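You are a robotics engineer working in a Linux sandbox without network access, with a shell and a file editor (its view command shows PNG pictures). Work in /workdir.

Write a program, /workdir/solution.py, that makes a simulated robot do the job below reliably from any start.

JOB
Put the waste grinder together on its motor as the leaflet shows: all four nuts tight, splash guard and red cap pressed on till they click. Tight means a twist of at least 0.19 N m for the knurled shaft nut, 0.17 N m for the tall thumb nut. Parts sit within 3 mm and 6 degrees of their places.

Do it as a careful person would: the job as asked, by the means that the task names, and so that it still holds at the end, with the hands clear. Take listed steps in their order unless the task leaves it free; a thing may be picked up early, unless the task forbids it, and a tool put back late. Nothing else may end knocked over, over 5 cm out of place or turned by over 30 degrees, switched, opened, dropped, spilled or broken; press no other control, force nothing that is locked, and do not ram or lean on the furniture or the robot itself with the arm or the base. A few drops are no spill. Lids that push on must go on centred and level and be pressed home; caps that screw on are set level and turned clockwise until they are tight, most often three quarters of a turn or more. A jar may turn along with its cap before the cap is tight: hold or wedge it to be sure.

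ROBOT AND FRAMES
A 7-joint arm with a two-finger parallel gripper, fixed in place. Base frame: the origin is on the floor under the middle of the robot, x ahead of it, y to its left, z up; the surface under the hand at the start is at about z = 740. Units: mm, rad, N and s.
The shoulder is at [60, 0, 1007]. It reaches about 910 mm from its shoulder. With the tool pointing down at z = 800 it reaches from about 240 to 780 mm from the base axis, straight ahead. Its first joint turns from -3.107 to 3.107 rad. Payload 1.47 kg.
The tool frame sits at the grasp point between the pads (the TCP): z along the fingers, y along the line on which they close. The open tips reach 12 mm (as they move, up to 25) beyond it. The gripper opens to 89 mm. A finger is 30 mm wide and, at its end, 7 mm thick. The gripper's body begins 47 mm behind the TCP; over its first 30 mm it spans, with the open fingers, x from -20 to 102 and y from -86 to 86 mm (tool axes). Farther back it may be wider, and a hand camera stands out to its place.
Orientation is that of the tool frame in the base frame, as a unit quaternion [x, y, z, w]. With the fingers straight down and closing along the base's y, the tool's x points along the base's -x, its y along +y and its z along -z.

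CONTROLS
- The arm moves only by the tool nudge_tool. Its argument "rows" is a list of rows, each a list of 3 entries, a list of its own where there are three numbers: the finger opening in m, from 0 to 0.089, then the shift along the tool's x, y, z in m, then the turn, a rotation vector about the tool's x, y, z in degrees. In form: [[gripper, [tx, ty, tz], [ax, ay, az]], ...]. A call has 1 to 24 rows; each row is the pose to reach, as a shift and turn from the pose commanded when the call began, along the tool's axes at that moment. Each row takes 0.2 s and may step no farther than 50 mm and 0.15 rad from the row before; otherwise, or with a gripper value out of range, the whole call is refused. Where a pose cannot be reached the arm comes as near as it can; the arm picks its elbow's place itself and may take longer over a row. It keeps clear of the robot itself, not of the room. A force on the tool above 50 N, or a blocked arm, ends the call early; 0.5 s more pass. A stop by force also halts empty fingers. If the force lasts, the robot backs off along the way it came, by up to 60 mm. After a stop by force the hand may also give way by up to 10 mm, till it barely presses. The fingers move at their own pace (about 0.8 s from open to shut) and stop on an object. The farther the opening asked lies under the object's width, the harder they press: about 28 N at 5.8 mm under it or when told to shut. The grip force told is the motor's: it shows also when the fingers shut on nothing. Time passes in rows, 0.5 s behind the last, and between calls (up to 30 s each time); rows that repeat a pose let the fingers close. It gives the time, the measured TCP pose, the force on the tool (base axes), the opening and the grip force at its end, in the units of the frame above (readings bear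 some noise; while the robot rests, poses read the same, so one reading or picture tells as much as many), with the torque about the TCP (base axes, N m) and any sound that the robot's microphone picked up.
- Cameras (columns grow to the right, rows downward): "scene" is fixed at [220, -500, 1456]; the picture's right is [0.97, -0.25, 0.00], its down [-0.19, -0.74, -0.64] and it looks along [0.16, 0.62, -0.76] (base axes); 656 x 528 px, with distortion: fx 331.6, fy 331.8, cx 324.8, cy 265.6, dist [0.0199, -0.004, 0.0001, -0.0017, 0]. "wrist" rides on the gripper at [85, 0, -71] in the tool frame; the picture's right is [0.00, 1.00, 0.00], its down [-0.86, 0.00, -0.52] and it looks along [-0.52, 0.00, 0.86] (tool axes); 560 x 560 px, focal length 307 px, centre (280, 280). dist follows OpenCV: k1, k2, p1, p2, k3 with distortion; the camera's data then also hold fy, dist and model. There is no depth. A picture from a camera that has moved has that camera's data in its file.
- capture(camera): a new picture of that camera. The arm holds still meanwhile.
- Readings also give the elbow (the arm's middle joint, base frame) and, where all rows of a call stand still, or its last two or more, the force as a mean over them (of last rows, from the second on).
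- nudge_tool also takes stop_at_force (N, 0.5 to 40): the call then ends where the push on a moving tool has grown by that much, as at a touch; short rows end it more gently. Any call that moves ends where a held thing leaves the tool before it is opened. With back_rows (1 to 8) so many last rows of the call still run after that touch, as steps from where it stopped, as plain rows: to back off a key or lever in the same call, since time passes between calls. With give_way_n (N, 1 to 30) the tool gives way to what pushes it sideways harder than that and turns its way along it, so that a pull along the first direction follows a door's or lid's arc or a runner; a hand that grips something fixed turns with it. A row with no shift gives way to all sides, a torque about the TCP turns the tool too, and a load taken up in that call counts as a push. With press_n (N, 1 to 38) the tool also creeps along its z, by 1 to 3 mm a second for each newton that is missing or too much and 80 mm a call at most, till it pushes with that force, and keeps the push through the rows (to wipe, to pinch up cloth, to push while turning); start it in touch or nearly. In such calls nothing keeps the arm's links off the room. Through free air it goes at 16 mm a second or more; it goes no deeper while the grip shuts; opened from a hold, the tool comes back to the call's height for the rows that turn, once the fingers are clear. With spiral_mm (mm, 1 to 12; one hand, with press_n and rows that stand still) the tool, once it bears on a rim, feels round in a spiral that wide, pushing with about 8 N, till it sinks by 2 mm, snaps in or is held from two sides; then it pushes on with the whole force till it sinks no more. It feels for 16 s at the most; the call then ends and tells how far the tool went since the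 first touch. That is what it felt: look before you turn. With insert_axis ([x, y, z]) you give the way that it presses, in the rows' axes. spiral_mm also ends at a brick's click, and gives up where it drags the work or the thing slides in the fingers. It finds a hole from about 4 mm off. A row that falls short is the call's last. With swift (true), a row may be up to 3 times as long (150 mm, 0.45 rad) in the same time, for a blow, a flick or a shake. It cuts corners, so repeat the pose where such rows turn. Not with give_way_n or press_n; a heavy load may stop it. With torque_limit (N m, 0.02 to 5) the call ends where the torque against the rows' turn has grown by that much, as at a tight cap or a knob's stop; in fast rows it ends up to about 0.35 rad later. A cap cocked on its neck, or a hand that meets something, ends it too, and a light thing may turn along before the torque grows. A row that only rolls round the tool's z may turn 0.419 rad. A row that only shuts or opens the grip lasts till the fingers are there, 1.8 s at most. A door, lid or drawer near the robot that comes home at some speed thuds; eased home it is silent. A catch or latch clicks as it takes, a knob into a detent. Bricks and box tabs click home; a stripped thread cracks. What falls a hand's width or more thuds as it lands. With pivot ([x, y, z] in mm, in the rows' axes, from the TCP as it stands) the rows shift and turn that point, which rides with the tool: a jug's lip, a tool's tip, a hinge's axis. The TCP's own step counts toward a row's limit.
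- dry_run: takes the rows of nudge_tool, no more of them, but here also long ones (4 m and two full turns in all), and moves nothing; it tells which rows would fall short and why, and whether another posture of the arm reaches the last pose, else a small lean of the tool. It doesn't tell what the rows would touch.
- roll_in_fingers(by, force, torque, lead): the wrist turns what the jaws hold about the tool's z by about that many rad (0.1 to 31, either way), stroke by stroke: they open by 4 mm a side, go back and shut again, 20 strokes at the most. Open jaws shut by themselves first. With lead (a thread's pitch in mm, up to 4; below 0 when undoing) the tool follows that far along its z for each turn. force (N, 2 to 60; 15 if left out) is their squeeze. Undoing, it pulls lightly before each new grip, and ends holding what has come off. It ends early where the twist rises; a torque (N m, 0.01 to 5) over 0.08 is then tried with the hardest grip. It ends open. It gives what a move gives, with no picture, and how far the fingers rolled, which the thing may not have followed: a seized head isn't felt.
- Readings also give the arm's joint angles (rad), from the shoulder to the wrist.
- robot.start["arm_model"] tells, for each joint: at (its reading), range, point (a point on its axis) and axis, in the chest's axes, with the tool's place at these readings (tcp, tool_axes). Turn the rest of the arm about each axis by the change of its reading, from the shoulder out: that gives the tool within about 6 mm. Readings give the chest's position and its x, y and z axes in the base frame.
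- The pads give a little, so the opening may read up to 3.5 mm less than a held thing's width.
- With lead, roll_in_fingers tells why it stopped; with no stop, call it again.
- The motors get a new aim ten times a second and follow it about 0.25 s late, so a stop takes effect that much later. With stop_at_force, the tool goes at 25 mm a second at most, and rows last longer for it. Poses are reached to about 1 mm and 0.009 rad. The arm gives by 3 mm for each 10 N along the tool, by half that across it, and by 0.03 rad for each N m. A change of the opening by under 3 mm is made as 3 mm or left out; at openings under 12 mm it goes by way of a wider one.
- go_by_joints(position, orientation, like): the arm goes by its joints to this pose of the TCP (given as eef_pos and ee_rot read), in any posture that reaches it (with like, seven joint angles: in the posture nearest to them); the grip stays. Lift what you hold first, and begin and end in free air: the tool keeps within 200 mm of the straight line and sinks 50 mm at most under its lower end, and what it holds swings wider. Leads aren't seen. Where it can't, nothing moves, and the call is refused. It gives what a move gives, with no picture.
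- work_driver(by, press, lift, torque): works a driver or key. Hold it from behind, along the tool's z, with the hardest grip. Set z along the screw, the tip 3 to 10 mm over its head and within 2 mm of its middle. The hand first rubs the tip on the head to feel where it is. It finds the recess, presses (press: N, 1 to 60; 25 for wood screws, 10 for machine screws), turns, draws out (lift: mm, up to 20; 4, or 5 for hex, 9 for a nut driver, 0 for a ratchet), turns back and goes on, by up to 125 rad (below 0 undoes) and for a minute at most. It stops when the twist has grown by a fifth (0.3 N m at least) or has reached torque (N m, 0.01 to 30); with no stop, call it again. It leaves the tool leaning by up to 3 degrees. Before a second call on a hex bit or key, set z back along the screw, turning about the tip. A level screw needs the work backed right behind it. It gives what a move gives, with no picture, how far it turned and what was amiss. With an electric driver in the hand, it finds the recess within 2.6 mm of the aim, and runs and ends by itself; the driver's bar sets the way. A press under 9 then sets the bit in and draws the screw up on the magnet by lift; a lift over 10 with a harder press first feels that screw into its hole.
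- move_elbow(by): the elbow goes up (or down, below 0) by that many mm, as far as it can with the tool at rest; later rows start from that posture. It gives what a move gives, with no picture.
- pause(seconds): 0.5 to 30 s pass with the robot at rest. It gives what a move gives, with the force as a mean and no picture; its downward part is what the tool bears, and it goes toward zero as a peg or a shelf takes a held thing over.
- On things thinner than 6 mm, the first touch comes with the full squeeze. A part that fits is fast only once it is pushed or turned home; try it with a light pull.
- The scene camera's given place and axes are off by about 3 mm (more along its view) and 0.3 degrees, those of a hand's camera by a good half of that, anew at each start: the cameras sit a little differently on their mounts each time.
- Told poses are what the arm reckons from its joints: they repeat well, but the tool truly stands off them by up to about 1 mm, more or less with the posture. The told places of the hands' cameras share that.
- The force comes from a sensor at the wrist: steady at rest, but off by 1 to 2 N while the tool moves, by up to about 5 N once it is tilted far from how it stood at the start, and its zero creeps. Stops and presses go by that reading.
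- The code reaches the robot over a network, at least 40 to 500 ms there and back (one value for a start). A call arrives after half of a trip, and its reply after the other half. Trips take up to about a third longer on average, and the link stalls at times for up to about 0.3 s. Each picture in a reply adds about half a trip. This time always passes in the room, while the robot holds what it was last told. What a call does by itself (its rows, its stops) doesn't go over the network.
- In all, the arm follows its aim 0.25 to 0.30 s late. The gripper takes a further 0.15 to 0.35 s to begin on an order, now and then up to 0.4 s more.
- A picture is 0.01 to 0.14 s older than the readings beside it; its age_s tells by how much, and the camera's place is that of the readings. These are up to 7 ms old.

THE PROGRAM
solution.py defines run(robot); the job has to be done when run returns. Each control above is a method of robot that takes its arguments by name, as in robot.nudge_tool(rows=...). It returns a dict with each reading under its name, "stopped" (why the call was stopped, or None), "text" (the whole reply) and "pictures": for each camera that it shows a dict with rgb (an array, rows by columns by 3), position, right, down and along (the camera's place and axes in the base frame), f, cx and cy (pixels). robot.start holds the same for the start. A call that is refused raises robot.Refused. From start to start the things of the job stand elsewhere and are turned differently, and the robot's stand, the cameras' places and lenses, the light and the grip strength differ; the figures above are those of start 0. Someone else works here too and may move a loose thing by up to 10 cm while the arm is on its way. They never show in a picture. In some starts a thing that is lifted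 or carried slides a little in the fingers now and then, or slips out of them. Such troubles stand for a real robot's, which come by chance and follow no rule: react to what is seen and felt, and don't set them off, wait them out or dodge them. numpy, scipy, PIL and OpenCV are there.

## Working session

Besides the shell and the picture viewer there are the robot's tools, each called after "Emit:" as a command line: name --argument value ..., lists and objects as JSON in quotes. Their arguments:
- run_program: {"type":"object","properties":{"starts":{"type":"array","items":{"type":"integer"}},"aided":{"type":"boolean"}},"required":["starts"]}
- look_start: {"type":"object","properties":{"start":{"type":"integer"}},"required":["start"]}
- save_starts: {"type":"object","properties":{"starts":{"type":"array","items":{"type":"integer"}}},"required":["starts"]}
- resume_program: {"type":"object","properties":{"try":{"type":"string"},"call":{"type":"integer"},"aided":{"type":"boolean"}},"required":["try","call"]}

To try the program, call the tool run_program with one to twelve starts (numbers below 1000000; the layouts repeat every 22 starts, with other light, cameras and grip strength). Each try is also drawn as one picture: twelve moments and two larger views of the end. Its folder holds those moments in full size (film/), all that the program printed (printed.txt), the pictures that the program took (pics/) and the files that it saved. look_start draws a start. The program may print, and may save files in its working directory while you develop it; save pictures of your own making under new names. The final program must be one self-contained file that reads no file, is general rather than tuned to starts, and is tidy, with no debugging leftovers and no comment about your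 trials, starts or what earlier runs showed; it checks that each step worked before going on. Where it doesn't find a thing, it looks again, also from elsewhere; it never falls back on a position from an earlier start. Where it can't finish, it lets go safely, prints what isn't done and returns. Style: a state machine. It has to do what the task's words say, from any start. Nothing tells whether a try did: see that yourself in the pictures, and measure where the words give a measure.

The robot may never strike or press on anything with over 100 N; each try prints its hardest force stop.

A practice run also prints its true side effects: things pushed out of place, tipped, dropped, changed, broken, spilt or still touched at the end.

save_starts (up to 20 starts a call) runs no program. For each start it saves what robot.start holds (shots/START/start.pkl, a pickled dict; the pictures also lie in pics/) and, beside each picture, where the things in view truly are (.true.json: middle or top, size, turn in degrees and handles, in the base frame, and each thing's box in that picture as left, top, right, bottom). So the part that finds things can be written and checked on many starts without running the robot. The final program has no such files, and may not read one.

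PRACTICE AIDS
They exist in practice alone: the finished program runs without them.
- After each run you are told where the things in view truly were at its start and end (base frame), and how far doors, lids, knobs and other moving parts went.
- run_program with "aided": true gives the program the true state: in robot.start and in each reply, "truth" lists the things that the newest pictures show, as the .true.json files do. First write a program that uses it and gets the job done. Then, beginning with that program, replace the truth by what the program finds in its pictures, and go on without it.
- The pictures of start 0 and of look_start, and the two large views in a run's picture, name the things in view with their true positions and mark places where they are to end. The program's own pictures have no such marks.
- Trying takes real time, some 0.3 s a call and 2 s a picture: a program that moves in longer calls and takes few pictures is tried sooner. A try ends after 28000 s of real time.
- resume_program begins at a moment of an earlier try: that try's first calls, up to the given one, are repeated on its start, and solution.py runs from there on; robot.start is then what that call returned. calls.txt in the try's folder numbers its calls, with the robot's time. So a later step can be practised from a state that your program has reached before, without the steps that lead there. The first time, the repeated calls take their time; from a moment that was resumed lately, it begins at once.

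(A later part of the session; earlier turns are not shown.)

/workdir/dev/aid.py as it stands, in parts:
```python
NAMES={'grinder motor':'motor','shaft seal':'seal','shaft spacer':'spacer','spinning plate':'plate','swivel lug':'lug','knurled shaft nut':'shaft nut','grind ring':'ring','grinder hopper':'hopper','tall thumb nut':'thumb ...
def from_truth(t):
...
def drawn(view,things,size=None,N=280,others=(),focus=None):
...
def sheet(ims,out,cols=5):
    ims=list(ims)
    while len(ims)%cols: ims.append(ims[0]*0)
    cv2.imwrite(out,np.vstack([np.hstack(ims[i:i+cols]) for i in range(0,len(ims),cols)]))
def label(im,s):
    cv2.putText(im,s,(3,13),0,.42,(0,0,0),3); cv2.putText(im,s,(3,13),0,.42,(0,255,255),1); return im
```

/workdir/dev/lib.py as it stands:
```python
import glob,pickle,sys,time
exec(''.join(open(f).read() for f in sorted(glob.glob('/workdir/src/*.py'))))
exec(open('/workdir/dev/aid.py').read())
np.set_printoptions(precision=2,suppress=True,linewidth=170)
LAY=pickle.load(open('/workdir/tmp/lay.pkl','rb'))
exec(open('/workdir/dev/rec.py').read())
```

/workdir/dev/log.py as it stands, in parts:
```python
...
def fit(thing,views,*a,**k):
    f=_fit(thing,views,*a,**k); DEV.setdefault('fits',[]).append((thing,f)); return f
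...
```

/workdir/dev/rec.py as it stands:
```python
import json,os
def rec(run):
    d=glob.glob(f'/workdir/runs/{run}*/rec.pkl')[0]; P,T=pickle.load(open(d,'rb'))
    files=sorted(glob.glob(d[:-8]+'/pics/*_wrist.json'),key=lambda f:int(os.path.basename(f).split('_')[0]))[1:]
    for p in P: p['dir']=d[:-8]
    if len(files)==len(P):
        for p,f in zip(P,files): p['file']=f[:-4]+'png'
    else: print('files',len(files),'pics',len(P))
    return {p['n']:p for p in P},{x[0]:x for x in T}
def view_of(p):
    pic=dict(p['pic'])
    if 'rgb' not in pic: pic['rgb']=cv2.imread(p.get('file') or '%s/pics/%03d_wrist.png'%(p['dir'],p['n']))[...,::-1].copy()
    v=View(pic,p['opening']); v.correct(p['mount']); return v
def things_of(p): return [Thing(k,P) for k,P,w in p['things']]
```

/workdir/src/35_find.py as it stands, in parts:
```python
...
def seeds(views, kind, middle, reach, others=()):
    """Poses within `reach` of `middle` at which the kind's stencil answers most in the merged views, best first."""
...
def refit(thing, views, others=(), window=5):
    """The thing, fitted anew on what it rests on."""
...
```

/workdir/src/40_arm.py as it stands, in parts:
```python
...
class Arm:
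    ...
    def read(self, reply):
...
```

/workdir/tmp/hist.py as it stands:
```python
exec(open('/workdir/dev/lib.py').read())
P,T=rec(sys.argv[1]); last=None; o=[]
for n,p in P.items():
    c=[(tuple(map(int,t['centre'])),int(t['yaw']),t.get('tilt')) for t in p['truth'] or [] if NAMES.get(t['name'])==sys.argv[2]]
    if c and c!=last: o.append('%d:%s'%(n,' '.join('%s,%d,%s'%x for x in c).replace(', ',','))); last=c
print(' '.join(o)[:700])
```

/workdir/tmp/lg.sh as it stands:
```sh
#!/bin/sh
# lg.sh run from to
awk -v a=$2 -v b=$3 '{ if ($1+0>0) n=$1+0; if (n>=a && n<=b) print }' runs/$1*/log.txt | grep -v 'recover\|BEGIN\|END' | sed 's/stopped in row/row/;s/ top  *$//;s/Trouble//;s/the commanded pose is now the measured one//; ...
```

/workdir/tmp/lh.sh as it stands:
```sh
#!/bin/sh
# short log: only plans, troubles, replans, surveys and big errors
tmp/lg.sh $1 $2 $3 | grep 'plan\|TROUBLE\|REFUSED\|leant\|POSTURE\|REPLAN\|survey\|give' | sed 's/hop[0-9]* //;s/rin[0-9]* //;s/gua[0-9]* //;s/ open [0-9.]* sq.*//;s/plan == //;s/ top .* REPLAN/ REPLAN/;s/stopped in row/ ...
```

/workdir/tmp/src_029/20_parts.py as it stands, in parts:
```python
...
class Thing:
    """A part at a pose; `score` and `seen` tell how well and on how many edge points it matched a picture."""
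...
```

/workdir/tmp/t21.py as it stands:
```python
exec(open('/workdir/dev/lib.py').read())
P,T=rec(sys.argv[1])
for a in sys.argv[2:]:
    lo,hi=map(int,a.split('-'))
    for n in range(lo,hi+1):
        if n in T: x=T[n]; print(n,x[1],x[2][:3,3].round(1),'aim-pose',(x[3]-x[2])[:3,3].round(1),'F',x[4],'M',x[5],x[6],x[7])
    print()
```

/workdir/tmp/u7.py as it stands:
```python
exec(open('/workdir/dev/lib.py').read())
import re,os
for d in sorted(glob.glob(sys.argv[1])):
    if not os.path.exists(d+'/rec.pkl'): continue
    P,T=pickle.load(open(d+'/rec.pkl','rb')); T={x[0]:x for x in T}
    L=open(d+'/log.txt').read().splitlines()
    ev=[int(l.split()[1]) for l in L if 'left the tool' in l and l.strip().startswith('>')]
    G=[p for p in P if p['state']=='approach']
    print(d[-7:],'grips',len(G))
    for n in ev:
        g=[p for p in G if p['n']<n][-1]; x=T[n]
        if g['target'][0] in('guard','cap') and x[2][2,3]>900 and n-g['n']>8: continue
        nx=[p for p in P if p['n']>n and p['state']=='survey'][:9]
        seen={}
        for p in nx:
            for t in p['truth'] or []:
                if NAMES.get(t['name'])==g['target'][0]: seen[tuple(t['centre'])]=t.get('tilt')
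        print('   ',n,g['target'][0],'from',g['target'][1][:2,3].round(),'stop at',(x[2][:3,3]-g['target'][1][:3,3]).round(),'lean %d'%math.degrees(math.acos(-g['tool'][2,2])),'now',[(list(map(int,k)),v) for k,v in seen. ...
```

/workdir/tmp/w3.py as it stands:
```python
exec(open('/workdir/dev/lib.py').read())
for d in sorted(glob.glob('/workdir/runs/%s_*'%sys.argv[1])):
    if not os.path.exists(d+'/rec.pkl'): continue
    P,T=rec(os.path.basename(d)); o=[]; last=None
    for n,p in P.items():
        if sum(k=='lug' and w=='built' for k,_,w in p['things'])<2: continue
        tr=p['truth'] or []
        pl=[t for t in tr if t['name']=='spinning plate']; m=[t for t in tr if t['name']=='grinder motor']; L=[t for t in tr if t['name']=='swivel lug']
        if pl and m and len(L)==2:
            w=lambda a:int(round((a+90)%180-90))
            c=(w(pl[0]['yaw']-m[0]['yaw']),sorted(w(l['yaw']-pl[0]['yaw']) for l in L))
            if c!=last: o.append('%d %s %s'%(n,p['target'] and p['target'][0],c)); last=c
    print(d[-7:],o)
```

Emit:
run_program --starts '[66,67,68,92,71,73,76,84,85,87,47,61]' --aided true

```text
start 66: the program ran to its end; ended at 1369 s after 804 calls; force stops 0; side effects: none; picture: runs/031_start66/film.png
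truly, at the start (base frame, mm): shaft seal middle [294.0, 265.0, 744.0], turned -108.0 degrees; shaft spacer middle [276.0, -207.0, 745.0], turned -5.0 degrees; spinning plate middle [449.0, -269.0, 748.0], turned 83.0 degrees; swivel lug middle [370.0, 162.0, 746.0], turned 48.0 degrees; swivel lug middle [423.0, -143.0, 746.0], turned -17.0 degrees; grind ring middle [672.0, -250.0, 760.0], turned 107.0 degrees; grinder hopper middle [560.0, 254.0, 781.0], turned -87.0 degrees; knurled shaft nut middle [632.0, -73.0, 748.0], turned 90.0 degrees; tall thumb nut middle [276.0, 98.0, 750.0], turned -141.0 degrees; tall thumb nut middle [332.0, -300.0, 751.0], turned -174.0 degrees; tall thumb nut middle [363.0, 53.0, 751.0], turned 147.0 degrees; splash guard middle [395.0, 275.0, 748.0], turned 111.0 degrees; inlet cap middle [349.0, -70.0, 749.0], turned 41.0 degrees; grinder motor middle [507.0, 50.0, 814.0], turned -90.0 degrees
truly, at the end (base frame, mm): spinning plate middle [493.0, 51.0, 870.0], turned 89.0 degrees; swivel lug middle [492.0, 13.0, 870.0], turned -92.0 degrees; swivel lug middle [494.0, 88.0, 870.0], turned 89.0 degrees; grinder hopper middle [501.0, 51.0, 896.0], turned -89.0 degrees; knurled shaft nut middle [493.0, 51.0, 886.0], turned -150.0 degrees; tall thumb nut middle [464.0, 128.0, 888.0], turned 92.0 degrees; tall thumb nut middle [575.0, 51.0, 888.0], turned -61.0 degrees; tall thumb nut middle [465.0, -26.0, 888.0], turned 150.0 degrees; splash guard middle [494.0, 51.0, 935.0], turned 95.0 degrees; inlet cap middle [428.0, 50.0, 923.0], turned 116.0 degrees; grinder motor middle [507.0, 51.0, 814.0], turned -90.0 degrees; nut holder middle [325.0, -175.0, 751.0], turned -90.0 degrees; leaflet middle [776.0, 97.0, 873.0],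 turned -88.0 degrees
Trouble: stopped while lifting: stopped in row 5: the held thing left the tool; the commanded pose is now the measured one
The grinder is together.

start 67: the program ran to its end; ended at 1699 s after 868 calls; force stops 0; side effects: none; picture: runs/031_start67/film.png
truly, at the start (base frame, mm): shaft seal middle [365.0, 312.0, 744.0], turned 147.0 degrees; spinning plate middle [569.0, 373.0, 748.0], turned -151.0 degrees; swivel lug middle [388.0, 267.0, 746.0], turned -81.0 degrees; swivel lug middle [317.0, 369.0, 746.0], turned 93.0 degrees; grind ring middle [761.0, 413.0, 760.0], turned 30.0 degrees; grinder hopper middle [316.0, 685.0, 781.0], turned 44.0 degrees; knurled shaft nut middle [399.0, 397.0, 748.0], turned -91.0 degrees; tall thumb nut middle [644.0, 243.0, 750.0], turned -62.0 degrees; tall thumb nut middle [302.0, 442.0, 751.0], turned 21.0 degrees; tall thumb nut middle [729.0, 278.0, 751.0], turned -30.0 degrees; splash guard middle [160.0, 596.0, 748.0], turned 48.0 degrees; inlet cap middle [319.0, 495.0, 749.0], turned 128.0 degrees; nut holder middle [497.0, 250.0, 751.0], turned -45.0 degrees
truly, at the end (base frame, mm): spinning plate middle [454.0, 525.0, 870.0], turned 135.0 degrees; swivel lug middle [481.0, 499.0, 870.0], turned -46.0 degrees; grind ring middle [455.0, 525.0, 863.0], turned 14.0 degrees; grinder hopper middle [460.0, 530.0, 896.0], turned -45.0 degrees; knurled shaft nut middle [454.0, 525.0, 886.0], turned -89.0 degrees; tall thumb nut middle [607.0, 239.0, 767.0], turned -167.0 degrees; tall thumb nut middle [513.0, 583.0, 888.0], turned 142.0 degrees; tall thumb nut middle [755.0, 463.0, 751.0], turned 55.0 degrees; splash guard middle [160.0, 596.0, 748.0],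 turned 48.0 degrees; inlet cap middle [319.0, 495.0, 749.0], turned 128.0 degrees; grinder motor middle [465.0, 535.0, 814.0], turned -45.0 degrees; leaflet middle [628.0, 792.0, 873.0], turned -50.0 degrees
Trouble: stopped on the way: stopped in row 3: the held thing left the tool; the commanded pose is now the measured one
Trouble: stopped on the way: stopped in row 4: the held thing left the tool; the commanded pose is now the measured one
Trouble: no way to take the thumb nut
Trouble: no way to take the thumb nut
Trouble: no way to take the thumb nut
Trouble: no way to take the thumb nut
Trouble: no way to take the thumb nut
Trouble: no way to take the thumb nut
Trouble: no way to take the thumb nut
Trouble: no way to take the thumb nut
Not done: thumb nut, thumb nut, guard, cap

start 68: the program ran to its end; ended at 1178 s after 688 calls; force stops 0; side effects: none; picture: runs/031_start68/film.png
truly, at the start (base frame, mm): shaft seal middle [329.0, 266.0, 744.0], turned 47.0 degrees; shaft spacer middle [378.0, 236.0, 745.0], turned -125.0 degrees; spinning plate middle [581.0, 199.0, 748.0], turned 150.0 degrees; swivel lug middle [348.0, 202.0, 746.0], turned -77.0 degrees; swivel lug middle [411.0, 279.0, 746.0], turned 13.0 degrees; grind ring middle [709.0, 285.0, 760.0], turned -128.0 degrees; grinder hopper middle [306.0, 611.0, 781.0], turned 66.0 degrees; knurled shaft nut middle [585.0, 432.0, 748.0], turned -32.0 degrees; tall thumb nut middle [295.0, 352.0, 750.0], turned 171.0 degrees; tall thumb nut middle [529.0, 306.0, 750.0], turned 137.0 degrees; tall thumb nut middle [540.0, 69.0, 750.0], turned -136.0 degrees; splash guard middle [163.0, 462.0, 748.0], turned -77.0 degrees; inlet cap middle [246.0, 406.0, 749.0],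 turned 34.0 degrees
truly, at the end (base frame, mm): spinning plate middle [419.0, 419.0, 870.0], turned 134.0 degrees; swivel lug middle [394.0, 446.0, 870.0], turned 133.0 degrees; swivel lug middle [445.0, 392.0, 870.0], turned -45.0 degrees; grinder hopper middle [425.0, 425.0, 896.0], turned -45.0 degrees; knurled shaft nut middle [419.0, 419.0, 886.0], turned 57.0 degrees; tall thumb nut middle [345.0, 454.0, 888.0], turned -12.0 degrees; tall thumb nut middle [454.0, 345.0, 888.0], turned 74.0 degrees; splash guard middle [420.0, 420.0, 935.0], turned -106.0 degrees; inlet cap middle [373.0, 373.0, 923.0], turned 5.0 degrees; grinder motor middle [430.0, 430.0, 814.0], turned -45.0 degrees; nut holder middle [460.0, 143.0, 751.0], turned -44.0 degrees; leaflet middle [656.0, 643.0, 873.0], turned -41.0 degrees
The grinder is together.

start 92: the program ran to its end; ended at 1563 s after 814 calls; force stops 0; side effects: none; picture: runs/031_start92/film.png
truly, at the start (base frame, mm): shaft seal middle [286.0, 420.0, 744.0], turned -50.0 degrees; shaft spacer middle [338.0, 148.0, 745.0], turned -109.0 degrees; spinning plate middle [470.0, 66.0, 748.0], turned 0.0 degrees; swivel lug middle [372.0, 210.0, 746.0], turned -81.0 degrees; swivel lug middle [377.0, 389.0, 746.0], turned 74.0 degrees; grind ring middle [608.0, -37.0, 760.0], turned -104.0 degrees; grinder hopper middle [596.0, 463.0, 781.0], turned 5.0 degrees; knurled shaft nut middle [267.0, 51.0, 748.0], turned 97.0 degrees; tall thumb nut middle [350.0, 289.0, 750.0], turned 28.0 degrees; tall thumb nut middle [374.0, 216.0, 760.0], turned 87.0 degrees; tall thumb nut middle [481.0, -65.0, 751.0], turned -39.0 degrees; splash guard middle [398.0, 486.0, 748.0], turned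 -62.0 degrees; inlet cap middle [632.0, 193.0, 749.0], turned -29.0 degrees; grinder motor middle [507.0, 250.0, 814.0], turned -90.0 degrees; nut holder middle [328.0, 25.0, 751.0], turned -90.0 degrees; resin cartridge middle [573.0, -165.0, 795.0], turned -90.0 degrees
truly, at the end (base frame, mm): spinning plate middle [493.0, 251.0, 870.0], turned 88.0 degrees; swivel lug middle [493.0, 213.0, 870.0], turned -88.0 degrees; swivel lug middle [494.0, 288.0, 870.0], turned 92.0 degrees; grinder hopper middle [501.0, 250.0, 896.0], turned -90.0 degrees; knurled shaft nut middle [493.0, 250.0, 886.0], turned 173.0 degrees; tall thumb nut middle [575.0, 250.0, 888.0], turned -2.0 degrees; tall thumb nut middle [465.0, 328.0, 888.0], turned 102.0 degrees; tall thumb nut middle [465.0, 173.0, 888.0], turned -14.0 degrees; splash guard middle [494.0, 250.0, 935.0], turned -77.0 degrees; inlet cap middle [428.0, 250.0, 923.0], turned -29.0 degrees; grinder motor middle [508.0, 250.0, 814.0], turned -90.0 degrees; nut holder middle [327.0, 25.0, 751.0], turned -90.0 degrees; leaflet middle [824.0, 286.0, 873.0], turned -93.0 degrees
Trouble: the thumb nut met something on its way down
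The grinder is together.

start 71: the program ran to its end; ended at 1537 s after 863 calls; force stops 0; side effects: none; picture: runs/031_start71/film.png
truly, at the start (base frame, mm): shaft seal middle [445.0, 341.0, 744.0], turned -130.0 degrees; shaft spacer middle [265.0, 416.0, 745.0], turned -35.0 degrees; spinning plate middle [675.0, 315.0, 748.0], turned -32.0 degrees; swivel lug middle [629.0, 210.0, 746.0], turned 15.0 degrees; swivel lug middle [354.0, 420.0, 746.0], turned -108.0 degrees; grind ring middle [853.0, 337.0, 760.0], turned -50.0 degrees; grinder hopper middle [421.0, 646.0, 781.0], turned -41.0 degrees; knurled shaft nut middle [782.0, 234.0, 748.0], turned -100.0 degrees; tall thumb nut middle [423.0, 248.0, 750.0], turned -83.0 degrees; tall thumb nut middle [509.0, 297.0, 750.0], turned -122.0 degrees; tall thumb nut middle [624.0, 99.0, 750.0], turned 163.0 degrees; splash guard middle [292.0, 514.0, 748.0], turned 159.0 degrees; inlet cap middle [389.0, 450.0, 749.0], turned 141.0 degrees
truly, at the end (base frame, mm): spinning plate middle [525.0, 454.0, 870.0], turned -48.0 degrees; swivel lug middle [500.0, 482.0, 870.0], turned 132.0 degrees; swivel lug middle [551.0, 426.0, 870.0], turned -46.0 degrees; grind ring middle [525.0, 454.0, 863.0], turned -7.0 degrees; grinder hopper middle [531.0, 460.0, 896.0], turned -45.0 degrees; knurled shaft nut middle [525.0, 454.0, 886.0], turned 168.0 degrees; tall thumb nut middle [583.0, 512.0, 888.0], turned -108.0 degrees; tall thumb nut middle [451.0, 489.0, 888.0], turned 167.0 degrees; tall thumb nut middle [559.0, 380.0, 888.0], turned -17.0 degrees; splash guard middle [526.0, 455.0, 935.0], turned 130.0 degrees; inlet cap middle [479.0, 408.0, 923.0], turned 37.0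 degrees; grinder motor middle [535.0, 465.0, 814.0], turned -45.0 degrees; nut holder middle [567.0, 177.0, 751.0], turned -44.0 degrees; leaflet middle [713.0, 679.0, 873.0], turned -40.0 degrees
Trouble: stopped while lifting: stopped in row 2: the held thing left the tool; the commanded pose is now the measured one
The grinder is together.

start 73: the program ran to its end; ended at 1281 s after 742 calls; force stops 0; side effects: none; picture: runs/031_start73/film.png
truly, at the start (base frame, mm): shaft seal middle [379.0, 483.0, 744.0], turned 13.0 degrees; shaft spacer middle [263.0, 548.0, 745.0], turned 106.0 degrees; spinning plate middle [474.0, 40.0, 748.0], turned -178.0 degrees; swivel lug middle [378.0, 72.0, 746.0], turned 66.0 degrees; swivel lug middle [505.0, 137.0, 746.0], turned -35.0 degrees; grind ring middle [611.0, 159.0, 760.0], turned 179.0 degrees; grinder hopper middle [552.0, 587.0, 781.0], turned -26.0 degrees; knurled shaft nut middle [325.0, 274.0, 748.0], turned 147.0 degrees; tall thumb nut middle [330.0, 22.0, 750.0], turned 114.0 degrees; tall thumb nut middle [357.0, 376.0, 750.0], turned -114.0 degrees; tall thumb nut middle [385.0, 135.0, 751.0], turned -153.0 degrees; splash guard middle [354.0, 592.0, 748.0], turned -179.0 degrees; inlet cap middle [616.0, 318.0, 749.0], turned 128.0 degrees
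truly, at the end (base frame, mm): spinning plate middle [494.0, 349.0, 870.0], turned -92.0 degrees; swivel lug middle [493.0, 311.0, 870.0], turned -92.0 degrees; swivel lug middle [495.0, 386.0, 870.0], turned 88.0 degrees; grind ring middle [494.0, 347.0, 863.0], turned -123.0 degrees; grinder hopper middle [501.0, 349.0, 896.0], turned -92.0 degrees; knurled shaft nut middle [493.0, 348.0, 886.0], turned 159.0 degrees; tall thumb nut middle [463.0, 272.0, 888.0], turned -17.0 degrees; tall thumb nut middle [575.0, 346.0, 888.0], turned -108.0 degrees; tall thumb nut middle [468.0, 426.0, 888.0], turned 78.0 degrees; splash guard middle [494.0, 349.0, 935.0], turned 166.0 degrees; inlet cap middle [428.0, 351.0, 923.0], turned 172.0 degrees; grinder motor middle [508.0, 348.0, 814.0], turned -92.0 degrees; nut holder middle [327.0, 124.0, 751.0], turned -91.0 degrees; leaflet middle [822.0, 326.0, 873.0], turned -86.0 degrees
The grinder is together.

start 76: the program ran to its end; ended at 1458 s after 779 calls; force stops 0; side effects: none; picture: runs/031_start76/film.png
truly, at the start (base frame, mm): shaft seal middle [168.0, 366.0, 744.0], turned -18.0 degrees; shaft spacer middle [270.0, 349.0, 745.0], turned -36.0 degrees; spinning plate middle [524.0, 175.0, 748.0], turned -31.0 degrees; swivel lug middle [275.0, 288.0, 746.0], turned -113.0 degrees; swivel lug middle [276.0, 435.0, 746.0], turned 128.0 degrees; grind ring middle [607.0, 290.0, 760.0], turned 133.0 degrees; grinder hopper middle [333.0, 560.0, 781.0], turned -49.0 degrees; knurled shaft nut middle [409.0, 210.0, 748.0], turned 96.0 degrees; tall thumb nut middle [599.0, 53.0, 750.0], turned -120.0 degrees; tall thumb nut middle [367.0, 124.0, 750.0], turned -76.0 degrees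; tall thumb nut middle [350.0, 227.0, 751.0], turned 151.0 degrees; splash guard middle [81.0, 439.0, 748.0], turned 18.0 degrees; inlet cap middle [538.0, 429.0, 749.0], turned 61.0 degrees; grinder motor middle [430.0, 359.0, 814.0], turned -45.0 degrees
truly, at the end (base frame, mm): spinning plate middle [420.0, 349.0, 870.0], turned -45.0 degrees; swivel lug middle [393.0, 376.0, 870.0], turned 135.0 degrees; swivel lug middle [446.0, 322.0, 870.0], turned -46.0 degrees; grinder hopper middle [425.0, 355.0, 896.0], turned -45.0 degrees; knurled shaft nut middle [419.0, 349.0, 886.0], turned 96.0 degrees; tall thumb nut middle [345.0, 384.0, 888.0], turned -19.0 degrees; tall thumb nut middle [478.0, 407.0, 888.0], turned 58.0 degrees; tall thumb nut middle [454.0, 275.0, 888.0], turned 117.0 degrees; splash guard middle [420.0, 350.0, 935.0], turned 74.0 degrees; inlet cap middle [373.0, 303.0, 923.0], turned -43.0 degrees; grinder motor middle [430.0, 359.0, 814.0], turned -45.0 degrees; nut holder middle [462.0, 73.0, 751.0], turned -45.0 degrees; leaflet middle [724.0, 501.0, 873.0], turned -46.0 degrees
Trouble: stopped while lifting: stopped in row 3: the held thing left the tool; the commanded pose is now the measured one
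The grinder is together.

start 84: the program ran to its end; ended at 1382 s after 747 calls; force stops 0; side effects: none; picture: runs/031_start84/film.png
truly, at the start (base frame, mm): shaft seal middle [287.0, 430.0, 744.0], turned 121.0 degrees; shaft spacer middle [312.0, 558.0, 745.0], turned -112.0 degrees; spinning plate middle [487.0, 82.0, 748.0], turned 91.0 degrees; swivel lug middle [621.0, 270.0, 746.0], turned -127.0 degrees; swivel lug middle [314.0, 272.0, 746.0], turned 60.0 degrees; grind ring middle [444.0, -66.0, 760.0], turned -82.0 degrees; grinder hopper middle [568.0, 491.0, 781.0], turned -84.0 degrees; knurled shaft nut middle [556.0, -44.0, 748.0], turned -40.0 degrees; tall thumb nut middle [375.0, 227.0, 751.0], turned 141.0 degrees; tall thumb nut middle [355.0, 145.0, 750.0], turned -159.0 degrees; tall thumb nut middle [294.0, 188.0, 750.0], turned -159.0 degrees; splash guard middle [387.0, 463.0, 748.0], turned -33.0 degrees; inlet cap middle [646.0, 179.0, 749.0], turned -158.0 degrees
truly, at the end (base frame, mm): spinning plate middle [493.0, 251.0, 870.0], turned 89.0 degrees; swivel lug middle [493.0, 213.0, 870.0], turned -91.0 degrees; swivel lug middle [494.0, 288.0, 870.0], turned 92.0 degrees; grinder hopper middle [501.0, 251.0, 896.0], turned -90.0 degrees; knurled shaft nut middle [493.0, 250.0, 886.0], turned 18.0 degrees; tall thumb nut middle [465.0, 173.0, 888.0], turned 52.0 degrees; tall thumb nut middle [465.0, 327.0, 888.0], turned 101.0 degrees; tall thumb nut middle [575.0, 250.0, 888.0], turned -47.0 degrees; splash guard middle [493.0, 251.0, 935.0], turned -2.0 degrees; inlet cap middle [427.0, 251.0, 923.0], turned 127.0 degrees; grinder motor middle [507.0, 250.0, 814.0], turned -90.0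 degrees; nut holder middle [326.0, 25.0, 751.0], turned -91.0 degrees; leaflet middle [802.0, 192.0, 873.0], turned -91.0 degrees
Trouble: the guard does not click
The grinder is together.

start 85: the program ran to its end; ended at 1259 s after 710 calls; force stops 0; side effects: none; picture: runs/031_start85/film.png
truly, at the start (base frame, mm): shaft seal middle [493.0, 64.0, 744.0], turned 89.0 degrees; shaft spacer middle [426.0, -36.0, 745.0], turned -133.0 degrees; spinning plate middle [548.0, -210.0, 748.0], turned -90.0 degrees; swivel lug middle [428.0, 96.0, 746.0], turned 128.0 degrees; swivel lug middle [446.0, 40.0, 746.0], turned 91.0 degrees; grind ring middle [720.0, -204.0, 760.0], turned -85.0 degrees; grinder hopper middle [637.0, 201.0, 781.0], turned -7.0 degrees; knurled shaft nut middle [450.0, -117.0, 748.0], turned 62.0 degrees; tall thumb nut middle [529.0, -324.0, 750.0], turned -132.0 degrees; tall thumb nut middle [557.0, -122.0, 751.0], turned -6.0 degrees; tall thumb nut middle [456.0, -37.0, 750.0], turned -143.0 degrees; splash guard middle [386.0, 272.0, 748.0], turned -27.0 degrees; inlet cap middle [487.0, 222.0, 749.0], turned 140.0 degrees; grinder motor middle [607.0, 0.0, 814.0], turned -90.0 degrees
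truly, at the end (base frame, mm): spinning plate middle [593.0, 0.0, 870.0], turned -92.0 degrees; swivel lug middle [594.0, 37.0, 870.0], turned 92.0 degrees; swivel lug middle [592.0, -38.0, 870.0], turned -93.0 degrees; grinder hopper middle [601.0, 0.0, 896.0], turned -90.0 degrees; knurled shaft nut middle [593.0, 0.0, 886.0], turned 155.0 degrees; tall thumb nut middle [566.0, 77.0, 888.0], turned 179.0 degrees; tall thumb nut middle [565.0, -77.0, 888.0], turned -12.0 degrees; tall thumb nut middle [675.0, 0.0, 888.0], turned -16.0 degrees; splash guard middle [594.0, 0.0, 935.0], turned -44.0 degrees; inlet cap middle [528.0, 0.0, 923.0], turned 110.0 degrees; grinder motor middle [608.0, 0.0, 814.0], turned -90.0 degrees; nut holder middle [429.0, -226.0, 751.0], turned -90.0 degrees; leaflet middle [920.0, 0.0, 873.0], turned -90.0 degrees
The grinder is together.

start 87: the program ran to its end; ended at 1553 s after 1025 calls; force stops 0; side effects: none; picture: runs/031_start87/film.png
truly, at the start (base frame, mm): shaft seal middle [329.0, 415.0, 744.0], turned 71.0 degrees; shaft spacer middle [443.0, 273.0, 745.0], turned -69.0 degrees; spinning plate middle [506.0, -35.0, 748.0], turned -141.0 degrees; swivel lug middle [353.0, 306.0, 746.0], turned -116.0 degrees; swivel lug middle [436.0, 116.0, 746.0], turned 97.0 degrees; grind ring middle [666.0, -63.0, 760.0], turned -88.0 degrees; grinder hopper middle [632.0, 362.0, 781.0], turned -102.0 degrees; knurled shaft nut middle [341.0, 259.0, 748.0], turned 65.0 degrees; tall thumb nut middle [702.0, 101.0, 751.0], turned 33.0 degrees; tall thumb nut middle [545.0, -187.0, 751.0], turned 63.0 degrees; tall thumb nut middle [383.0, 121.0, 750.0], turned 121.0 degrees; splash guard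 middle [450.0, 380.0, 748.0], turned -150.0 degrees; inlet cap middle [354.0, 195.0, 749.0], turned 97.0 degrees; grinder motor middle [557.0, 150.0, 814.0], turned -90.0 degrees; nut holder middle [378.0, -75.0, 751.0], turned -90.0 degrees
truly, at the end (base frame, mm): spinning plate middle [543.0, 150.0, 870.0], turned -95.0 degrees; swivel lug middle [539.0, 113.0, 870.0], turned -96.0 degrees; grind ring middle [543.0, 151.0, 863.0], turned -13.0 degrees; grinder hopper middle [551.0, 150.0, 896.0], turned -90.0 degrees; knurled shaft nut middle [543.0, 150.0, 886.0], turned 75.0 degrees; tall thumb nut middle [515.0, 227.0, 888.0], turned 137.0 degrees; tall thumb nut middle [478.0, 2.0, 767.0], turned 71.0 degrees; tall thumb nut middle [625.0, 150.0, 888.0], turned 26.0 degrees; splash guard middle [450.0, 380.0, 748.0], turned -150.0 degrees; inlet cap middle [354.0, 195.0, 749.0], turned 97.0 degrees; grinder motor middle [557.0, 150.0, 814.0], turned -90.0 degrees
Trouble: stopped while lifting: stopped in row 4: the held thing left the tool; the commanded pose is now the measured one
Trouble: stopped on the way: stopped in row 16: the held thing left the tool; the commanded pose is now the measured one
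Trouble: stopped while lifting: stopped in row 8: the held thing left the tool; the commanded pose is now the measured one
Trouble: the thumb nut is not in the fingers
Trouble: no thumb nut is to be seen
Trouble: no thumb nut is to be seen
Trouble: no thumb nut is to be seen
Trouble: no thumb nut is to be seen
Trouble: no thumb nut is to be seen
Trouble: no thumb nut is to be seen
Not done: thumb nut, guard, cap

start 47: the program ran to its end; ended at 1650 s after 1164 calls; force stops 0; side effects: none; picture: runs/031_start47/film.png
truly, at the start (base frame, mm): shaft seal middle [310.0, 183.0, 744.0], turned -11.0 degrees; shaft spacer middle [321.0, 279.0, 745.0], turned 95.0 degrees; spinning plate middle [444.0, -57.0, 748.0], turned -91.0 degrees; swivel lug middle [290.0, 379.0, 746.0], turned -95.0 degrees; swivel lug middle [369.0, 199.0, 746.0], turned 8.0 degrees; grind ring middle [608.0, -79.0, 760.0], turned -113.0 degrees; grinder hopper middle [577.0, 396.0, 781.0], turned -78.0 degrees; knurled shaft nut middle [621.0, 33.0, 748.0], turned -59.0 degrees; tall thumb nut middle [328.0, 67.0, 750.0], turned -168.0 degrees; tall thumb nut middle [342.0, -206.0, 750.0], turned 168.0 degrees; tall thumb nut middle [260.0, -202.0, 750.0], turned -99.0 degrees; splash guard middle [379.0, 403.0, 748.0], turned 39.0 degrees; inlet cap middle [363.0, 18.0, 749.0], turned 8.0 degrees; grinder motor middle [507.0, 150.0, 814.0], turned -90.0 degrees
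truly, at the end (base frame, mm): spinning plate middle [493.0, 151.0, 870.0], turned -94.0 degrees; grind ring middle [494.0, 151.0, 863.0], turned -38.0 degrees; grinder hopper middle [501.0, 150.0, 896.0], turned -90.0 degrees; tall thumb nut middle [465.0, 227.0, 888.0], turned 77.0 degrees; tall thumb nut middle [526.0, 31.0, 767.0], turned -20.0 degrees; tall thumb nut middle [575.0, 150.0, 888.0], turned -11.0 degrees; splash guard middle [379.0, 403.0, 748.0], turned 39.0 degrees; inlet cap middle [363.0, 18.0, 749.0], turned 8.0 degrees; grinder motor middle [507.0, 150.0, 814.0], turned -90.0 degrees; leaflet middle [800.0, 225.0, 873.0], turned -93.0 degrees
Trouble: stopped while lifting: stopped in row 3: the held thing left the tool; the commanded pose is now the measured one
Trouble: stopped while lifting: stopped in row 6: the held thing left the tool; the commanded pose is now the measured one
Trouble: no thumb nut is to be seen
Trouble: no thumb nut is to be seen
Trouble: no way to take the thumb nut
Trouble: no thumb nut is to be seen
Trouble: no thumb nut is to be seen
Trouble: no thumb nut is to be seen
Trouble: no thumb nut is to be seen
Trouble: no thumb nut is to be seen
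Not done: thumb nut, guard, cap

start 61: the program ran to its end; ended at 1280 s after 787 calls; force stops 0; side effects: none; picture: runs/031_start61/film.png
truly, at the start (base frame, mm): shaft seal middle [258.0, 444.0, 744.0], turned -7.0 degrees; shaft spacer middle [412.0, 190.0, 745.0], turned 37.0 degrees; spinning plate middle [571.0, 274.0, 748.0], turned -45.0 degrees; swivel lug middle [298.0, 392.0, 746.0], turned -77.0 degrees; swivel lug middle [317.0, 514.0, 746.0], turned 102.0 degrees; grind ring middle [696.0, 355.0, 760.0], turned -68.0 degrees; grinder hopper middle [362.0, 656.0, 781.0], turned -40.0 degrees; knurled shaft nut middle [399.0, 272.0, 748.0], turned -78.0 degrees; tall thumb nut middle [658.0, 183.0, 751.0], turned -100.0 degrees; tall thumb nut middle [571.0, 81.0, 750.0], turned -136.0 degrees; tall thumb nut middle [546.0, 209.0, 750.0], turned 30.0 degrees; splash guard middle [182.0, 548.0, 748.0], turned -56.0 degrees; inlet cap middle [365.0, 341.0, 749.0], turned -29.0 degrees; grinder motor middle [465.0, 465.0, 814.0], turned -45.0 degrees
truly, at the end (base frame, mm): spinning plate middle [455.0, 455.0, 870.0], turned -49.0 degrees; swivel lug middle [430.0, 483.0, 870.0], turned 132.0 degrees; swivel lug middle [479.0, 427.0, 870.0], turned -48.0 degrees; grinder hopper middle [460.0, 461.0, 896.0], turned -45.0 degrees; knurled shaft nut middle [455.0, 455.0, 886.0], turned 12.0 degrees; tall thumb nut middle [381.0, 489.0, 888.0], turned -19.0 degrees; tall thumb nut middle [489.0, 380.0, 888.0], turned 17.0 degrees; splash guard middle [455.0, 455.0, 935.0], turned -71.0 degrees; inlet cap middle [409.0, 408.0, 923.0], turned -90.0 degrees; grinder motor middle [465.0, 465.0, 814.0], turned -45.0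 degrees; nut holder middle [495.0, 177.0, 751.0], turned -46.0 degrees; leaflet middle [721.0, 667.0, 873.0], turned -46.0 degrees
Trouble: stopped while lifting: stopped in row 3: the held thing left the tool; the commanded pose is now the measured one
The grinder is together.
```

```bash
cd /workdir; python3 tmp/u7.py 'runs/031_*' | grep -v grips | cut -c1-200; for s in 67 87 47; do echo "== $s"; tmp/lh.sh 031_start$s 330 2000 | grep -v 'REFUSED\|POSTURE' | cut -c1-110 | head -22; python3 tmp/hist.py 031_start$s 'thumb nut' | grep -o '([0-9,-]*767),[0-9,-]*' | sort -u; done
```

```text
    187 shaft nut from [621.  34.] stop at [ 1. -2. 99.] lean 0 now [([616, 28, 748], 0)]
    387 thumb nut from [ 331. -117.] stop at [193. 149. 286.] lean 0 now [([328, 67, 750], 82), ([526, 31, 767], 0), ([260, -202, 750], 80)]
    169 lug from [479. 431.] stop at [ 0.  1. 80.] lean 0 now [([427, 480, 870], 0), ([687, 279, 746], 0)]
    446 thumb nut from [374.  77.] stop at [-22. -47. 119.] lean 22 now [([276, 98, 750], 82), ([575, 50, 888], 0), ([362, 77, 750], 82)]
    494 thumb nut from [669. 245.] stop at [-58. -23.  79.] lean 15 now [([607, 239, 767], 180), ([513, 583, 888], 0), ([729, 278, 751], 82)]
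    542 thumb nut from [744. 297.] stop at [-61.  35.  58.] lean 13 now [([607, 239, 767], 180), ([513, 583, 888], 0), ([755, 463, 751], 82)]
    102 plate from [672. 314.] stop at [ 2.  1. 62.] lean 0 now [([675, 315, 748], 0)]
    446 thumb nut from [572.  57.] stop at [45. -7. 72.] lean 0 now [([592, 63, 750], 82), ([477, 407, 888], 0), ([350, 227, 751], 82)]
    129 lug from [436. 111.] stop at [ -2.   4. 104.] lean 3 now [([542, 187, 870], 0), ([436, 112, 746], 0)]
    159 lug from [435. 108.] stop at [ 60. -85. 212.] lean 8 now [([542, 187, 870], 0), ([520, -3, 745], 180)]
    503 thumb nut from [ 379. -116.] stop at [101. 118. 287.] lean 0 now [([702, 101, 751], 82), ([478, 2, 767], 0), ([625, 150, 888], 0)]
== 67
 343 thumb nut -> holder cost 7.8 lean 23 j7 1.7 
 367 thumb nut -> motor cost 3.8 lean 16 j7 0.6 
 480 thumb nut -> holder cost 8.4 lean -16 j7 -2.7 
 493 carry TROUBLE ('stopped on the way: row 3: slip ')
 496 survey hol74 thu67 cap78 lack ['thumb nut'] (10s)
 533 thumb nut -> table cost -0.6 lean 13 j7 -0.6 h4 
 541 carry TROUBLE ('stopped on the way: row 4: slip ')
 544 survey hol74 cap78 thu69 lack ['thumb nut'] (10s)
 581 plan TROUBLE ('no way to take the thumb nut')
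 581 survey hol74 cap78 thu69 lack ['thumb nut'] (10s)
 617 plan TROUBLE ('no way to take the thumb nut')
 617 survey hol74 cap78 thu72 lack ['thumb nut'] (10s)
 653 plan TROUBLE ('no way to take the thumb nut')
 653 survey hol74 cap78 thu67 lack ['thumb nut'] (10s)
 689 plan TROUBLE ('no way to take the thumb nut')
 689 survey hol74 cap78 thu67 lack ['thumb nut'] (11s)
 725 plan TROUBLE ('no way to take the thumb nut')
 725 survey hol74 cap78 thu68 lack ['thumb nut'] (11s)
 761 plan TROUBLE ('no way to take the thumb nut')
 761 survey hol74 cap78 thu73 lack ['thumb nut'] (11s)
 797 plan TROUBLE ('no way to take the thumb nut')
 797 survey hol74 cap78 thu68 lack ['thumb nut'] (12s)
(607,239,767),-167,180
== 87
 340 thumb nut -> holder cost 8.4 lean 0 j7 2.6 
 366 thumb nut -> motor cost 2.4 lean 0 j7 -0.1 
 466 thumb nut -> holder cost 9.5 lean 0 j7 2.3 
 491 thumb nut -> motor cost 3.1 lean 0 j7 -0.1 
 500 carry TROUBLE ('stopped while lifting: row 8: slip ')
 505 survey hol76 thu68 cap77 lack ['thumb nut'] (11s)
 541 thumb nut -> holder cost 11.8 lean 0 j7 -2.1 
 570 survey hol76 cap77 thu66 thu44L lack [] (4s)
 589 thumb nut -> table cost -2.1 lean -36 j7 -0.1 
 589 approach 0.16/126 off 0.9 ERR[-103.5 22.7 -24.4] REPLAN 
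 594 survey hol76 cap77 thu66 lack ['thumb nut'] (9s)
 631 thumb nut -> motor cost 3.1 lean 0 j7 0.0 
 631 approach 0.18/59 off 4.0 ERR[-12.6 22.5 -15.1] REPLAN 
 634 thumb nut -> motor cost 3.1 lean 0 j7 0.0 
 721 thumb nut -> table cost -5.7 lean -10 j7 -1.4 (9s)
 721 approach 0.17/256 off 2.6 ERR[-110.9 -54.4 -5.9] REPLAN 
 727 survey hol76 cap77 thu48L lack [] 
 746 thumb nut -> table cost -4.9 lean -28 j7 0.0 (5s)
 746 approach 0.30/207 off 3.3 ERR[-201.0 9.0 -6.3] REPLAN 
 751 thumb nut -> table cost -4.8 lean -28 j7 0.0 (6s)
 757 grip TROUBLE ('the thumb nut is not in the fingers')
 761 survey hol76 cap77 thu48L lack [] 
(478,2,767),71,0
== 47
 348 thumb nut -> holder cost 7.6 lean 23 j7 2.3 (10s)
 373 thumb nut -> motor cost 2.4 lean 0 j7 0.1 
 382 carry TROUBLE ('stopped while lifting: row 6: slip ')
 389 survey hol76 thu71 thu69 cap77 lack ['thumb nut'] (9s)
 425 thumb nut -> holder cost 7.6 lean 22 j7 2.5 (6s)
 452 survey hol76 thu71 cap77 thu61 lack ['thumb nut'] (8s)
 489 thumb nut -> motor cost 2.4 lean 0 j7 -0.1 
 489 approach 0.45/107 off 4.3 ERR[-98.4 10.4 -14.0] REPLAN 
 492 thumb nut -> table cost -2.9 lean 27 j7 2.8 (8s)
 492 approach 0.18/192 off 2.9 ERR[-98.8 12.6 -19.2] REPLAN 
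 497 survey hol76 thu71 cap77 thu61 lack ['thumb nut'] (11s)
 534 thumb nut -> motor cost 2.4 lean 0 j7 -0.1 
 632 survey hol76 thu71 cap77 thu43L lack [] (4s)
 651 thumb nut -> table cost -3.9 lean -36 j7 -0.1 (7s)
 651 approach 0.13/135 off 4.3 ERR[-99.1 -110.5 5.5] tilt82 REPLAN 
 656 survey hol76 thu71 cap77 lack ['thumb nut'] (9s)
 693 thumb nut -> holder cost 7.6 lean 23 j7 2.6 
 718 survey hol76 cap77 thu65 thu46 lack [] (4s)
 737 thumb nut -> motor cost 3.1 lean 0 j7 0.1 
 824 thumb nut -> holder cost 15.5 lean -15 j7 0.2 
 828 approach 0.23/91 off 3.1 ERR[-210.3 -120.7 -6.6] REPLAN 
 832 survey hol76 cap77 lack ['thumb nut'] (8s)
(526,31,767),-20,0
```

```bash
cd /workdir && python3 tmp/w3.py 031 | cut -c1-170; tmp/lg.sh 031_start84 0 2000 | awk '/plan ==/{on=($0 ~ /guard ->/)} on' | grep -v 'elbow\|reach' | cut -c1-230;  tmp/lg.sh 031_start92 0 2000 | grep -B7 -A9 'met something' | grep -v 'elbow\|reach'| cut -c1-150; grep -h size_up runs/031_*/log.txt | cut -c14-90 | awk 'NR%3==1'; grep -h 'went since' runs/031_*/log.txt | wc -l; grep -c 'leant' runs/031_*/log.txt | tr '\n' ' '
```

```text
start47 ['181 shaft nut (2, [-4, 1])', '308 ring (-4, [-4, 1])']
start61 ['363 ring (-4, [1, 1])']
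start66 ['166 shaft nut (3, [0, 1])', '276 ring (-2, [-1, 1])', '637 thumb nut (-1, [-1, 0])']
start67 ['170 shaft nut (3, [-1, 3])', '256 ring (0, [-1, 3])']
start68 ['160 shaft nut (3, [-2, 0])', '265 ring (-1, [-1, 1])']
start71 ['221 shaft nut (2, [0, 2])', '341 ring (-3, [0, 2])']
start73 ['157 shaft nut (3, [0, 0])', '246 ring (0, [-1, 0])', '685 guard (0, [0, 0])']
start76 ['166 shaft nut (3, [0, 1])', '278 ring (0, [-1, 0])']
start84 ['148 shaft nut (3, [0, 3])', '264 ring (-1, [0, 2])', '420 thumb nut (-1, [0, 3])']
start85 ['139 shaft nut (3, [-1, 4])', '243 ring (-2, [-1, 4])']
start87 ['202 shaft nut (2, [-1, -1])', '301 ring (-5, [-2, -2])', '506 None (-5, [-2, -1])', '729 thumb nut (-5, [-1, -1])']
start92 ['248 shaft nut (2, [4, 4])', '363 ring (-2, [4, 4])']
 652 plan == guard -> hopper cost 3.2 lean 0 j7 0.1 
 652 approach 0.53/278 off 1.3 ERR[0.8 0.4 -0.7]
 658 grip open 28.4 sq 27.8 
 666 align ERR[0.8 -0.8 -0.3] | base 0.79/332 [0.4 0.8 0.1] ERR[-0.2 0.3 -0.2] yaw0.1 
 668 seat n1 over -0.6 dxy [0.2 0.7] F [0.1 0.4 0.7] 
 > 675 row 1: the held thing left the tool; 
 press False Fz [1. 0] z [0 0.]
 669 push TROUBLE ('the guard does not click') open 69.7 sq 0.8 F [0 0.2 0 ]
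 677 survey hol79 cap71 gua62 lack [] 
 697 plan == guard -> hopper cost 3.5 lean 0 j7 0.3 
 697 approach 0.59/276 off 0.5 ERR[-0.0 0.1 -0.1]
 702 grip open 28.4 sq 28.0 
 708 align ERR[-0.1 0.2 -0.4] | base 0.76/384 [0.6 1. -0.3] ERR[0.0 0.4 -0.3] yaw-0.3 
 710 seat n1 over -0.1 dxy [0.2 0.2] F [-0.5 0.2 0 ] 
 > 723 heard: snap
 > 724 row 1: the held thing left the tool; 
 press True Fz [3. 6. 9. 12. 13. 16. 20. 0] z [-0.1 -0.3 -0.5 -0.6 -0.8 -1. -2. -1.4]
 61 carry TROUBLE ('the thumb nut met something on its way down') open 24.8 sq 27.8 F [-0.2 0.1 0.7]
 85 survey hop61 pla63 gua58 hol57 thu60 thu54 sea73 cap62 sha57 spa71 lug61 lug60 thu56L rin45 lack [] (6s)
 104 plan == thumb nut -> table cost 6.4 lean 58 j7 2.8 
 104 approach 0.58/220 off 4.8 ERR[0.6 1.7 -0.4] tilt109 top lug32 thu39 REPLAN 
 109 plan == thumb nut -> table cost -0.0 lean 15 j7 2.9 
 109 approach 0.65/250 off 6.0 ERR[0.6 1.6 -4.1] tilt109 top lug34 REPLAN 
 0.68/222 [ 0. -0.  0.] ERR[1.1 0.2 0.0] yaw0.2  
 0.70/209 [ 0.  0. -0.] ERR[1.0 0.2 -0.0] yaw0.3  
 0.66/220 [-0.  0.  0.] ERR[-0.2 -0.8 -0.0] yaw-0.3  
 0.63/220 [ 0.  0. -0.] ERR[0.6 -0.2 -0.0] yaw-0.2  
 0.69/222 [-0.  0. -0.] ERR[-0.2 -0.5 -0.0] yaw-0.2  
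 0.62/216 [ 0. -0. -0.] ERR[0.3 0.2 -0.0] yaw0.3  
 0.65/214 [ 0. -0.  0.] ERR[0.4 0.8 -0.1] yaw0.1  
 0.76/218 [ 0. -0.  0.] ERR[-0.9 -0.6 -0.0] yaw0.6  
 0.62/220 [ 0.  0. -0.] ERR[0.1 0.7 -0.0] yaw-0.6  
 0.75/223 [ 0.  0. -0.] ERR[-0.4 0.6 -0.0] yaw-0.4  
 0.67/213 [ 0.  0. -0.] ERR[0.6 -0.3 -0.0] yaw-0.1  
 0.72/222 [0. 0. 0.] ERR[0.8 0.3 -0.0] yaw0.4  
 0.56/223 [0. 0. 0.] ERR[0.7 0.1 0.0] yaw-0.2  
8
runs/031_start47/log.txt:0 runs/031_start61/log.txt:0 runs/031_start66/log.txt:0 runs/031_start67/log.txt:0 runs/031_start68/log.txt:0 runs/031_start71/log.txt:0 runs/031_start73/log.txt:0 runs/031_start76/log.txt:0 runs/031_start84/log.txt:0 runs/031_start85/log.txt:0 runs/031_start87/log.txt:0 runs/031_start92/log.txt:0 
```

```bash
cd /workdir && tmp/lg.sh 031_start92 16 135 | grep -v 'reach'| cut -c1-150; python3 tmp/t21.py 031_start92 60-76 | cut -c1-110;  python3 tmp/hist.py 031_start92 ring; sed -n '60,78p' runs/031_start92/calls.txt | tr '\n' ';'
```

```text
 16 survey hop61 pla63 gua58 hol57 thu60 thu56L thu54 sea73 cap62 sha57 spa71 lug61 lug60 lack ['ring'] (51s)
 53 plan == thumb nut -> table cost -0.3 lean 25 j7 3.0 
 53 approach 0.64/235 off 5.6 ERR[0.8 1.9 -3.2] tilt109 top lug25 rin7 rin11 
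 58 grip open 24.8 sq 27.6 
 > elbow 63 [0.02 -0.22] [0.02 -0.21]
 > elbow 65 [0.04 -0.24] [0.04 -0.24]
 > elbow 67 [0.21 -0.45] [0.21 -0.45]
 > elbow 69 [0.27 -0.46] [0.27 -0.46]
 61 carry TROUBLE ('the thumb nut met something on its way down') open 24.8 sq 27.8 F [-0.2 0.1 0.7]
 > elbow 76 [-0.12 0.37] [-0.12 0.37]
 > elbow 78 [-0.17 0.45] [-0.17 0.45]
 85 survey hop61 pla63 gua58 hol57 thu60 thu54 sea73 cap62 sha57 spa71 lug61 lug60 thu56L rin45 lack [] (6s)
 104 plan == thumb nut -> table cost 6.4 lean 58 j7 2.8 
 104 approach 0.58/220 off 4.8 ERR[0.6 1.7 -0.4] tilt109 top lug32 thu39 REPLAN 
 109 plan == thumb nut -> table cost -0.0 lean 15 j7 2.9 
 109 approach 0.65/250 off 6.0 ERR[0.6 1.6 -4.1] tilt109 top lug34 REPLAN 
 115 plan == thumb nut -> table cost 6.4 lean 58 j7 2.8 
 115 approach 0.57/198 off 3.0 ERR[0.5 0.9 -5.6] tilt109 top lug36 thu39 
 121 grip open 24.8 sq 28.2 
 > elbow 128 [-0.5 -0.42] [-0.46 -0.24]
 > elbow 130 [-0.64 -0.36] [-0.61 -0.24]
 134 align 
 135 seat n1 over -3.2 dxy [3.1 0.2] F [-0.2 0.5 0.7] 
60 137.8 [366.7 237.3 774.8] aim-pose [-0.2  0.3 -0.3] F [-0.3  0.4  0.6] M [-0.01 -0.04  0.01] 24.8 27.6
61 140.3 [365.8 237.2 955. ] aim-pose [   0.7    0.4 -180.5] F [ 0.2  0.7 -0.1] M [-0.07  0.03 -0.04] 24.8 28.
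62 144.4 [460.5 151.7 947.1] aim-pose [-94.   85.9   7.8] F [-0.3  0.2  0.1] M [-0.04 -0.05  0.02] 24.8 28.2
63 145.4 [460.4 151.9 947.4] aim-pose [-0.3  0.3  0.1] F [-0.1  0.3  0.2] M [-0.03 -0.03  0.01] 24.8 27.5
64 146.6 [471.7 139.2 947.1] aim-pose [-11.6  13.    0.4] F [-0.1  0.4 -0.2] M [-0.04 -0.03  0.01] 24.8 27.8
65 147.6 [472.1 139.1 947.3] aim-pose [-0.3 -0.2 -0.1] F [-0.1  0.3 -0.1] M [-0.03 -0.01  0.01] 24.8 28.0
66 151.6 [544.7  31.  949.8] aim-pose [-72.9 107.9  -2.6] F [ 0.2 -0.1  0. ] M [0. 0. 0.] 24.8 27.7
67 152.6 [544.5  31.4 949.7] aim-pose [-0.2 -0.2 -0.1] F [ 0.  -0.1 -0.2] M [ 0.01 -0.01  0.  ] 24.8 27.8
68 154.6 [566.5 -20.6 953.4] aim-pose [-22.2  51.8  -3.8] F [-0.2  0.  -0.1] M [-0.02 -0.02 -0.02] 24.8 27.9
69 155.7 [566.3 -20.5 953.2] aim-pose [0.4 0.2 0.2] F [-0.2  0.  -0.1] M [-0.02 -0.03 -0.02] 24.8 28.0
70 157.1 [566.7 -20.6 953.5] aim-pose [-0.   0.3 -0.1] F [-0.4 -0.1 -0.4] M [ 0.01 -0.06 -0.03] 24.8 27.8
71 163.9 [566.6 -20.5 812.6] aim-pose [  0.1   0.2 140.8] F [-0.2  0.1  0.7] M [-0.05 -0.02 -0.01] 24.8 27.8
72 166.0 [566.3 -20.2 952.9] aim-pose [   0.3   -0.3 -140.3] F [-0.3  0.2 -0.4] M [-0.03 -0.04 -0.01] 24.8 28.
73 170.0 [484.  125.2 946.2] aim-pose [  82.6 -145.7    7.1] F [0.  0.1 0.2] M [-0.01 -0.01  0.01] 24.8 28.0
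74 171.2 [472.  138.7 946.5] aim-pose [ 11.5 -14.    0.5] F [-0.1  0.2 -0.2] M [-0.02 -0.04  0.01] 24.8 27.7
75 175.2 [387.9 221.  952.3] aim-pose [ 84.  -82.4  -5.1] F [-0.1 -0.1 -0.1] M [0.04 0.   0.  ] 24.8 27.9
76 176.2 [388.3 220.9 952.4] aim-pose [-0.4 -0.6  0.4] F [ 0.   0.  -0.1] M [0.03 0.01 0.  ] 24.8 27.9

3:(608,-37,760),-104,0 377:(493,250,917),-29,1 382:(493,251,863),-29,0
60 137.8 s nudge_tool;61 140.3 s nudge_tool;62 144.4 s nudge_tool;63 145.4 s move_elbow;64 146.6 s nudge_tool;65 147.6 s move_elbow;66 151.6 s nudge_tool;67 152.6 s move_elbow;68 154.6 s nudge_tool;69 155.7 s move_elbow;70 157.1 s go_by_joints;71 163.9 s nudge_tool;72 166.0 s nudge_tool;73 170.0 s nudge_tool;74 171.2 s nudge_tool;75 175.2 s nudge_tool;76 176.2 s move_elbow;77 177.8 s nudge_tool;78 179.0 s move_elbow;
```

```bash
cd /workdir && cat > tmp/w4.py <<'E'
exec(open('/workdir/dev/lib.py').read())
P,T=rec('031_start92'); S=[p for p in P.values() if p['state']=='survey'][:9]
tr=[from_truth(t) for q in P.values() for t in q['truth'] or [] if NAMES.get(t['name'])=='ring'][0]
V=[view_of(p) for p in S]; ims=[]
f=refit(tr,V,[],3); print('all',f.score,f.seen,U if 0 else (f.pose-tr.pose)[:3,3])
for v in V:
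    g=fit(f,[v],window=3)
    if g.seen>100: ims.append(label(drawn(v,[g],N=300,size=75),'%.2f'%g.score)); ims.append(drawn(v,[],N=300,size='all'))
sheet(ims[0::2][:5]+ims[1::2][:5],'tmp/a.png',5)
for k,p in enumerate(islice(seeds(V,'ring',np.array([500,200,740]),440),6)): print(k,p[:2,3].round(),refit(Thing('ring',p),V,[],3).score)
E
python3 tmp/w4.py; grep -h ' 16 survey' runs/0{29,31}_*/log.txt | grep -o 'rin[0-9]*' | tr '\n' ' '
```

```text
all 0.42669467903759195 1560 [-0.21  0.05  0.01]
0 [609. -36.] 0.4249586998645274
1 [591. 461.] 0.2045559028211461
2 [587. 452.] 0.21538749996649745
3 [770. 442.] 0.21254585091011274
4 [407. 472.] 0.089652340548652
5 [755. 138.] 0.17578994759327385
rin64 rin55 rin58 rin50 rin56 rin63 rin54 rin61 rin54 rin53 rin66 rin55 rin49 rin56 rin49 rin43 rin55 rin78 rin62 rin63 rin 
```

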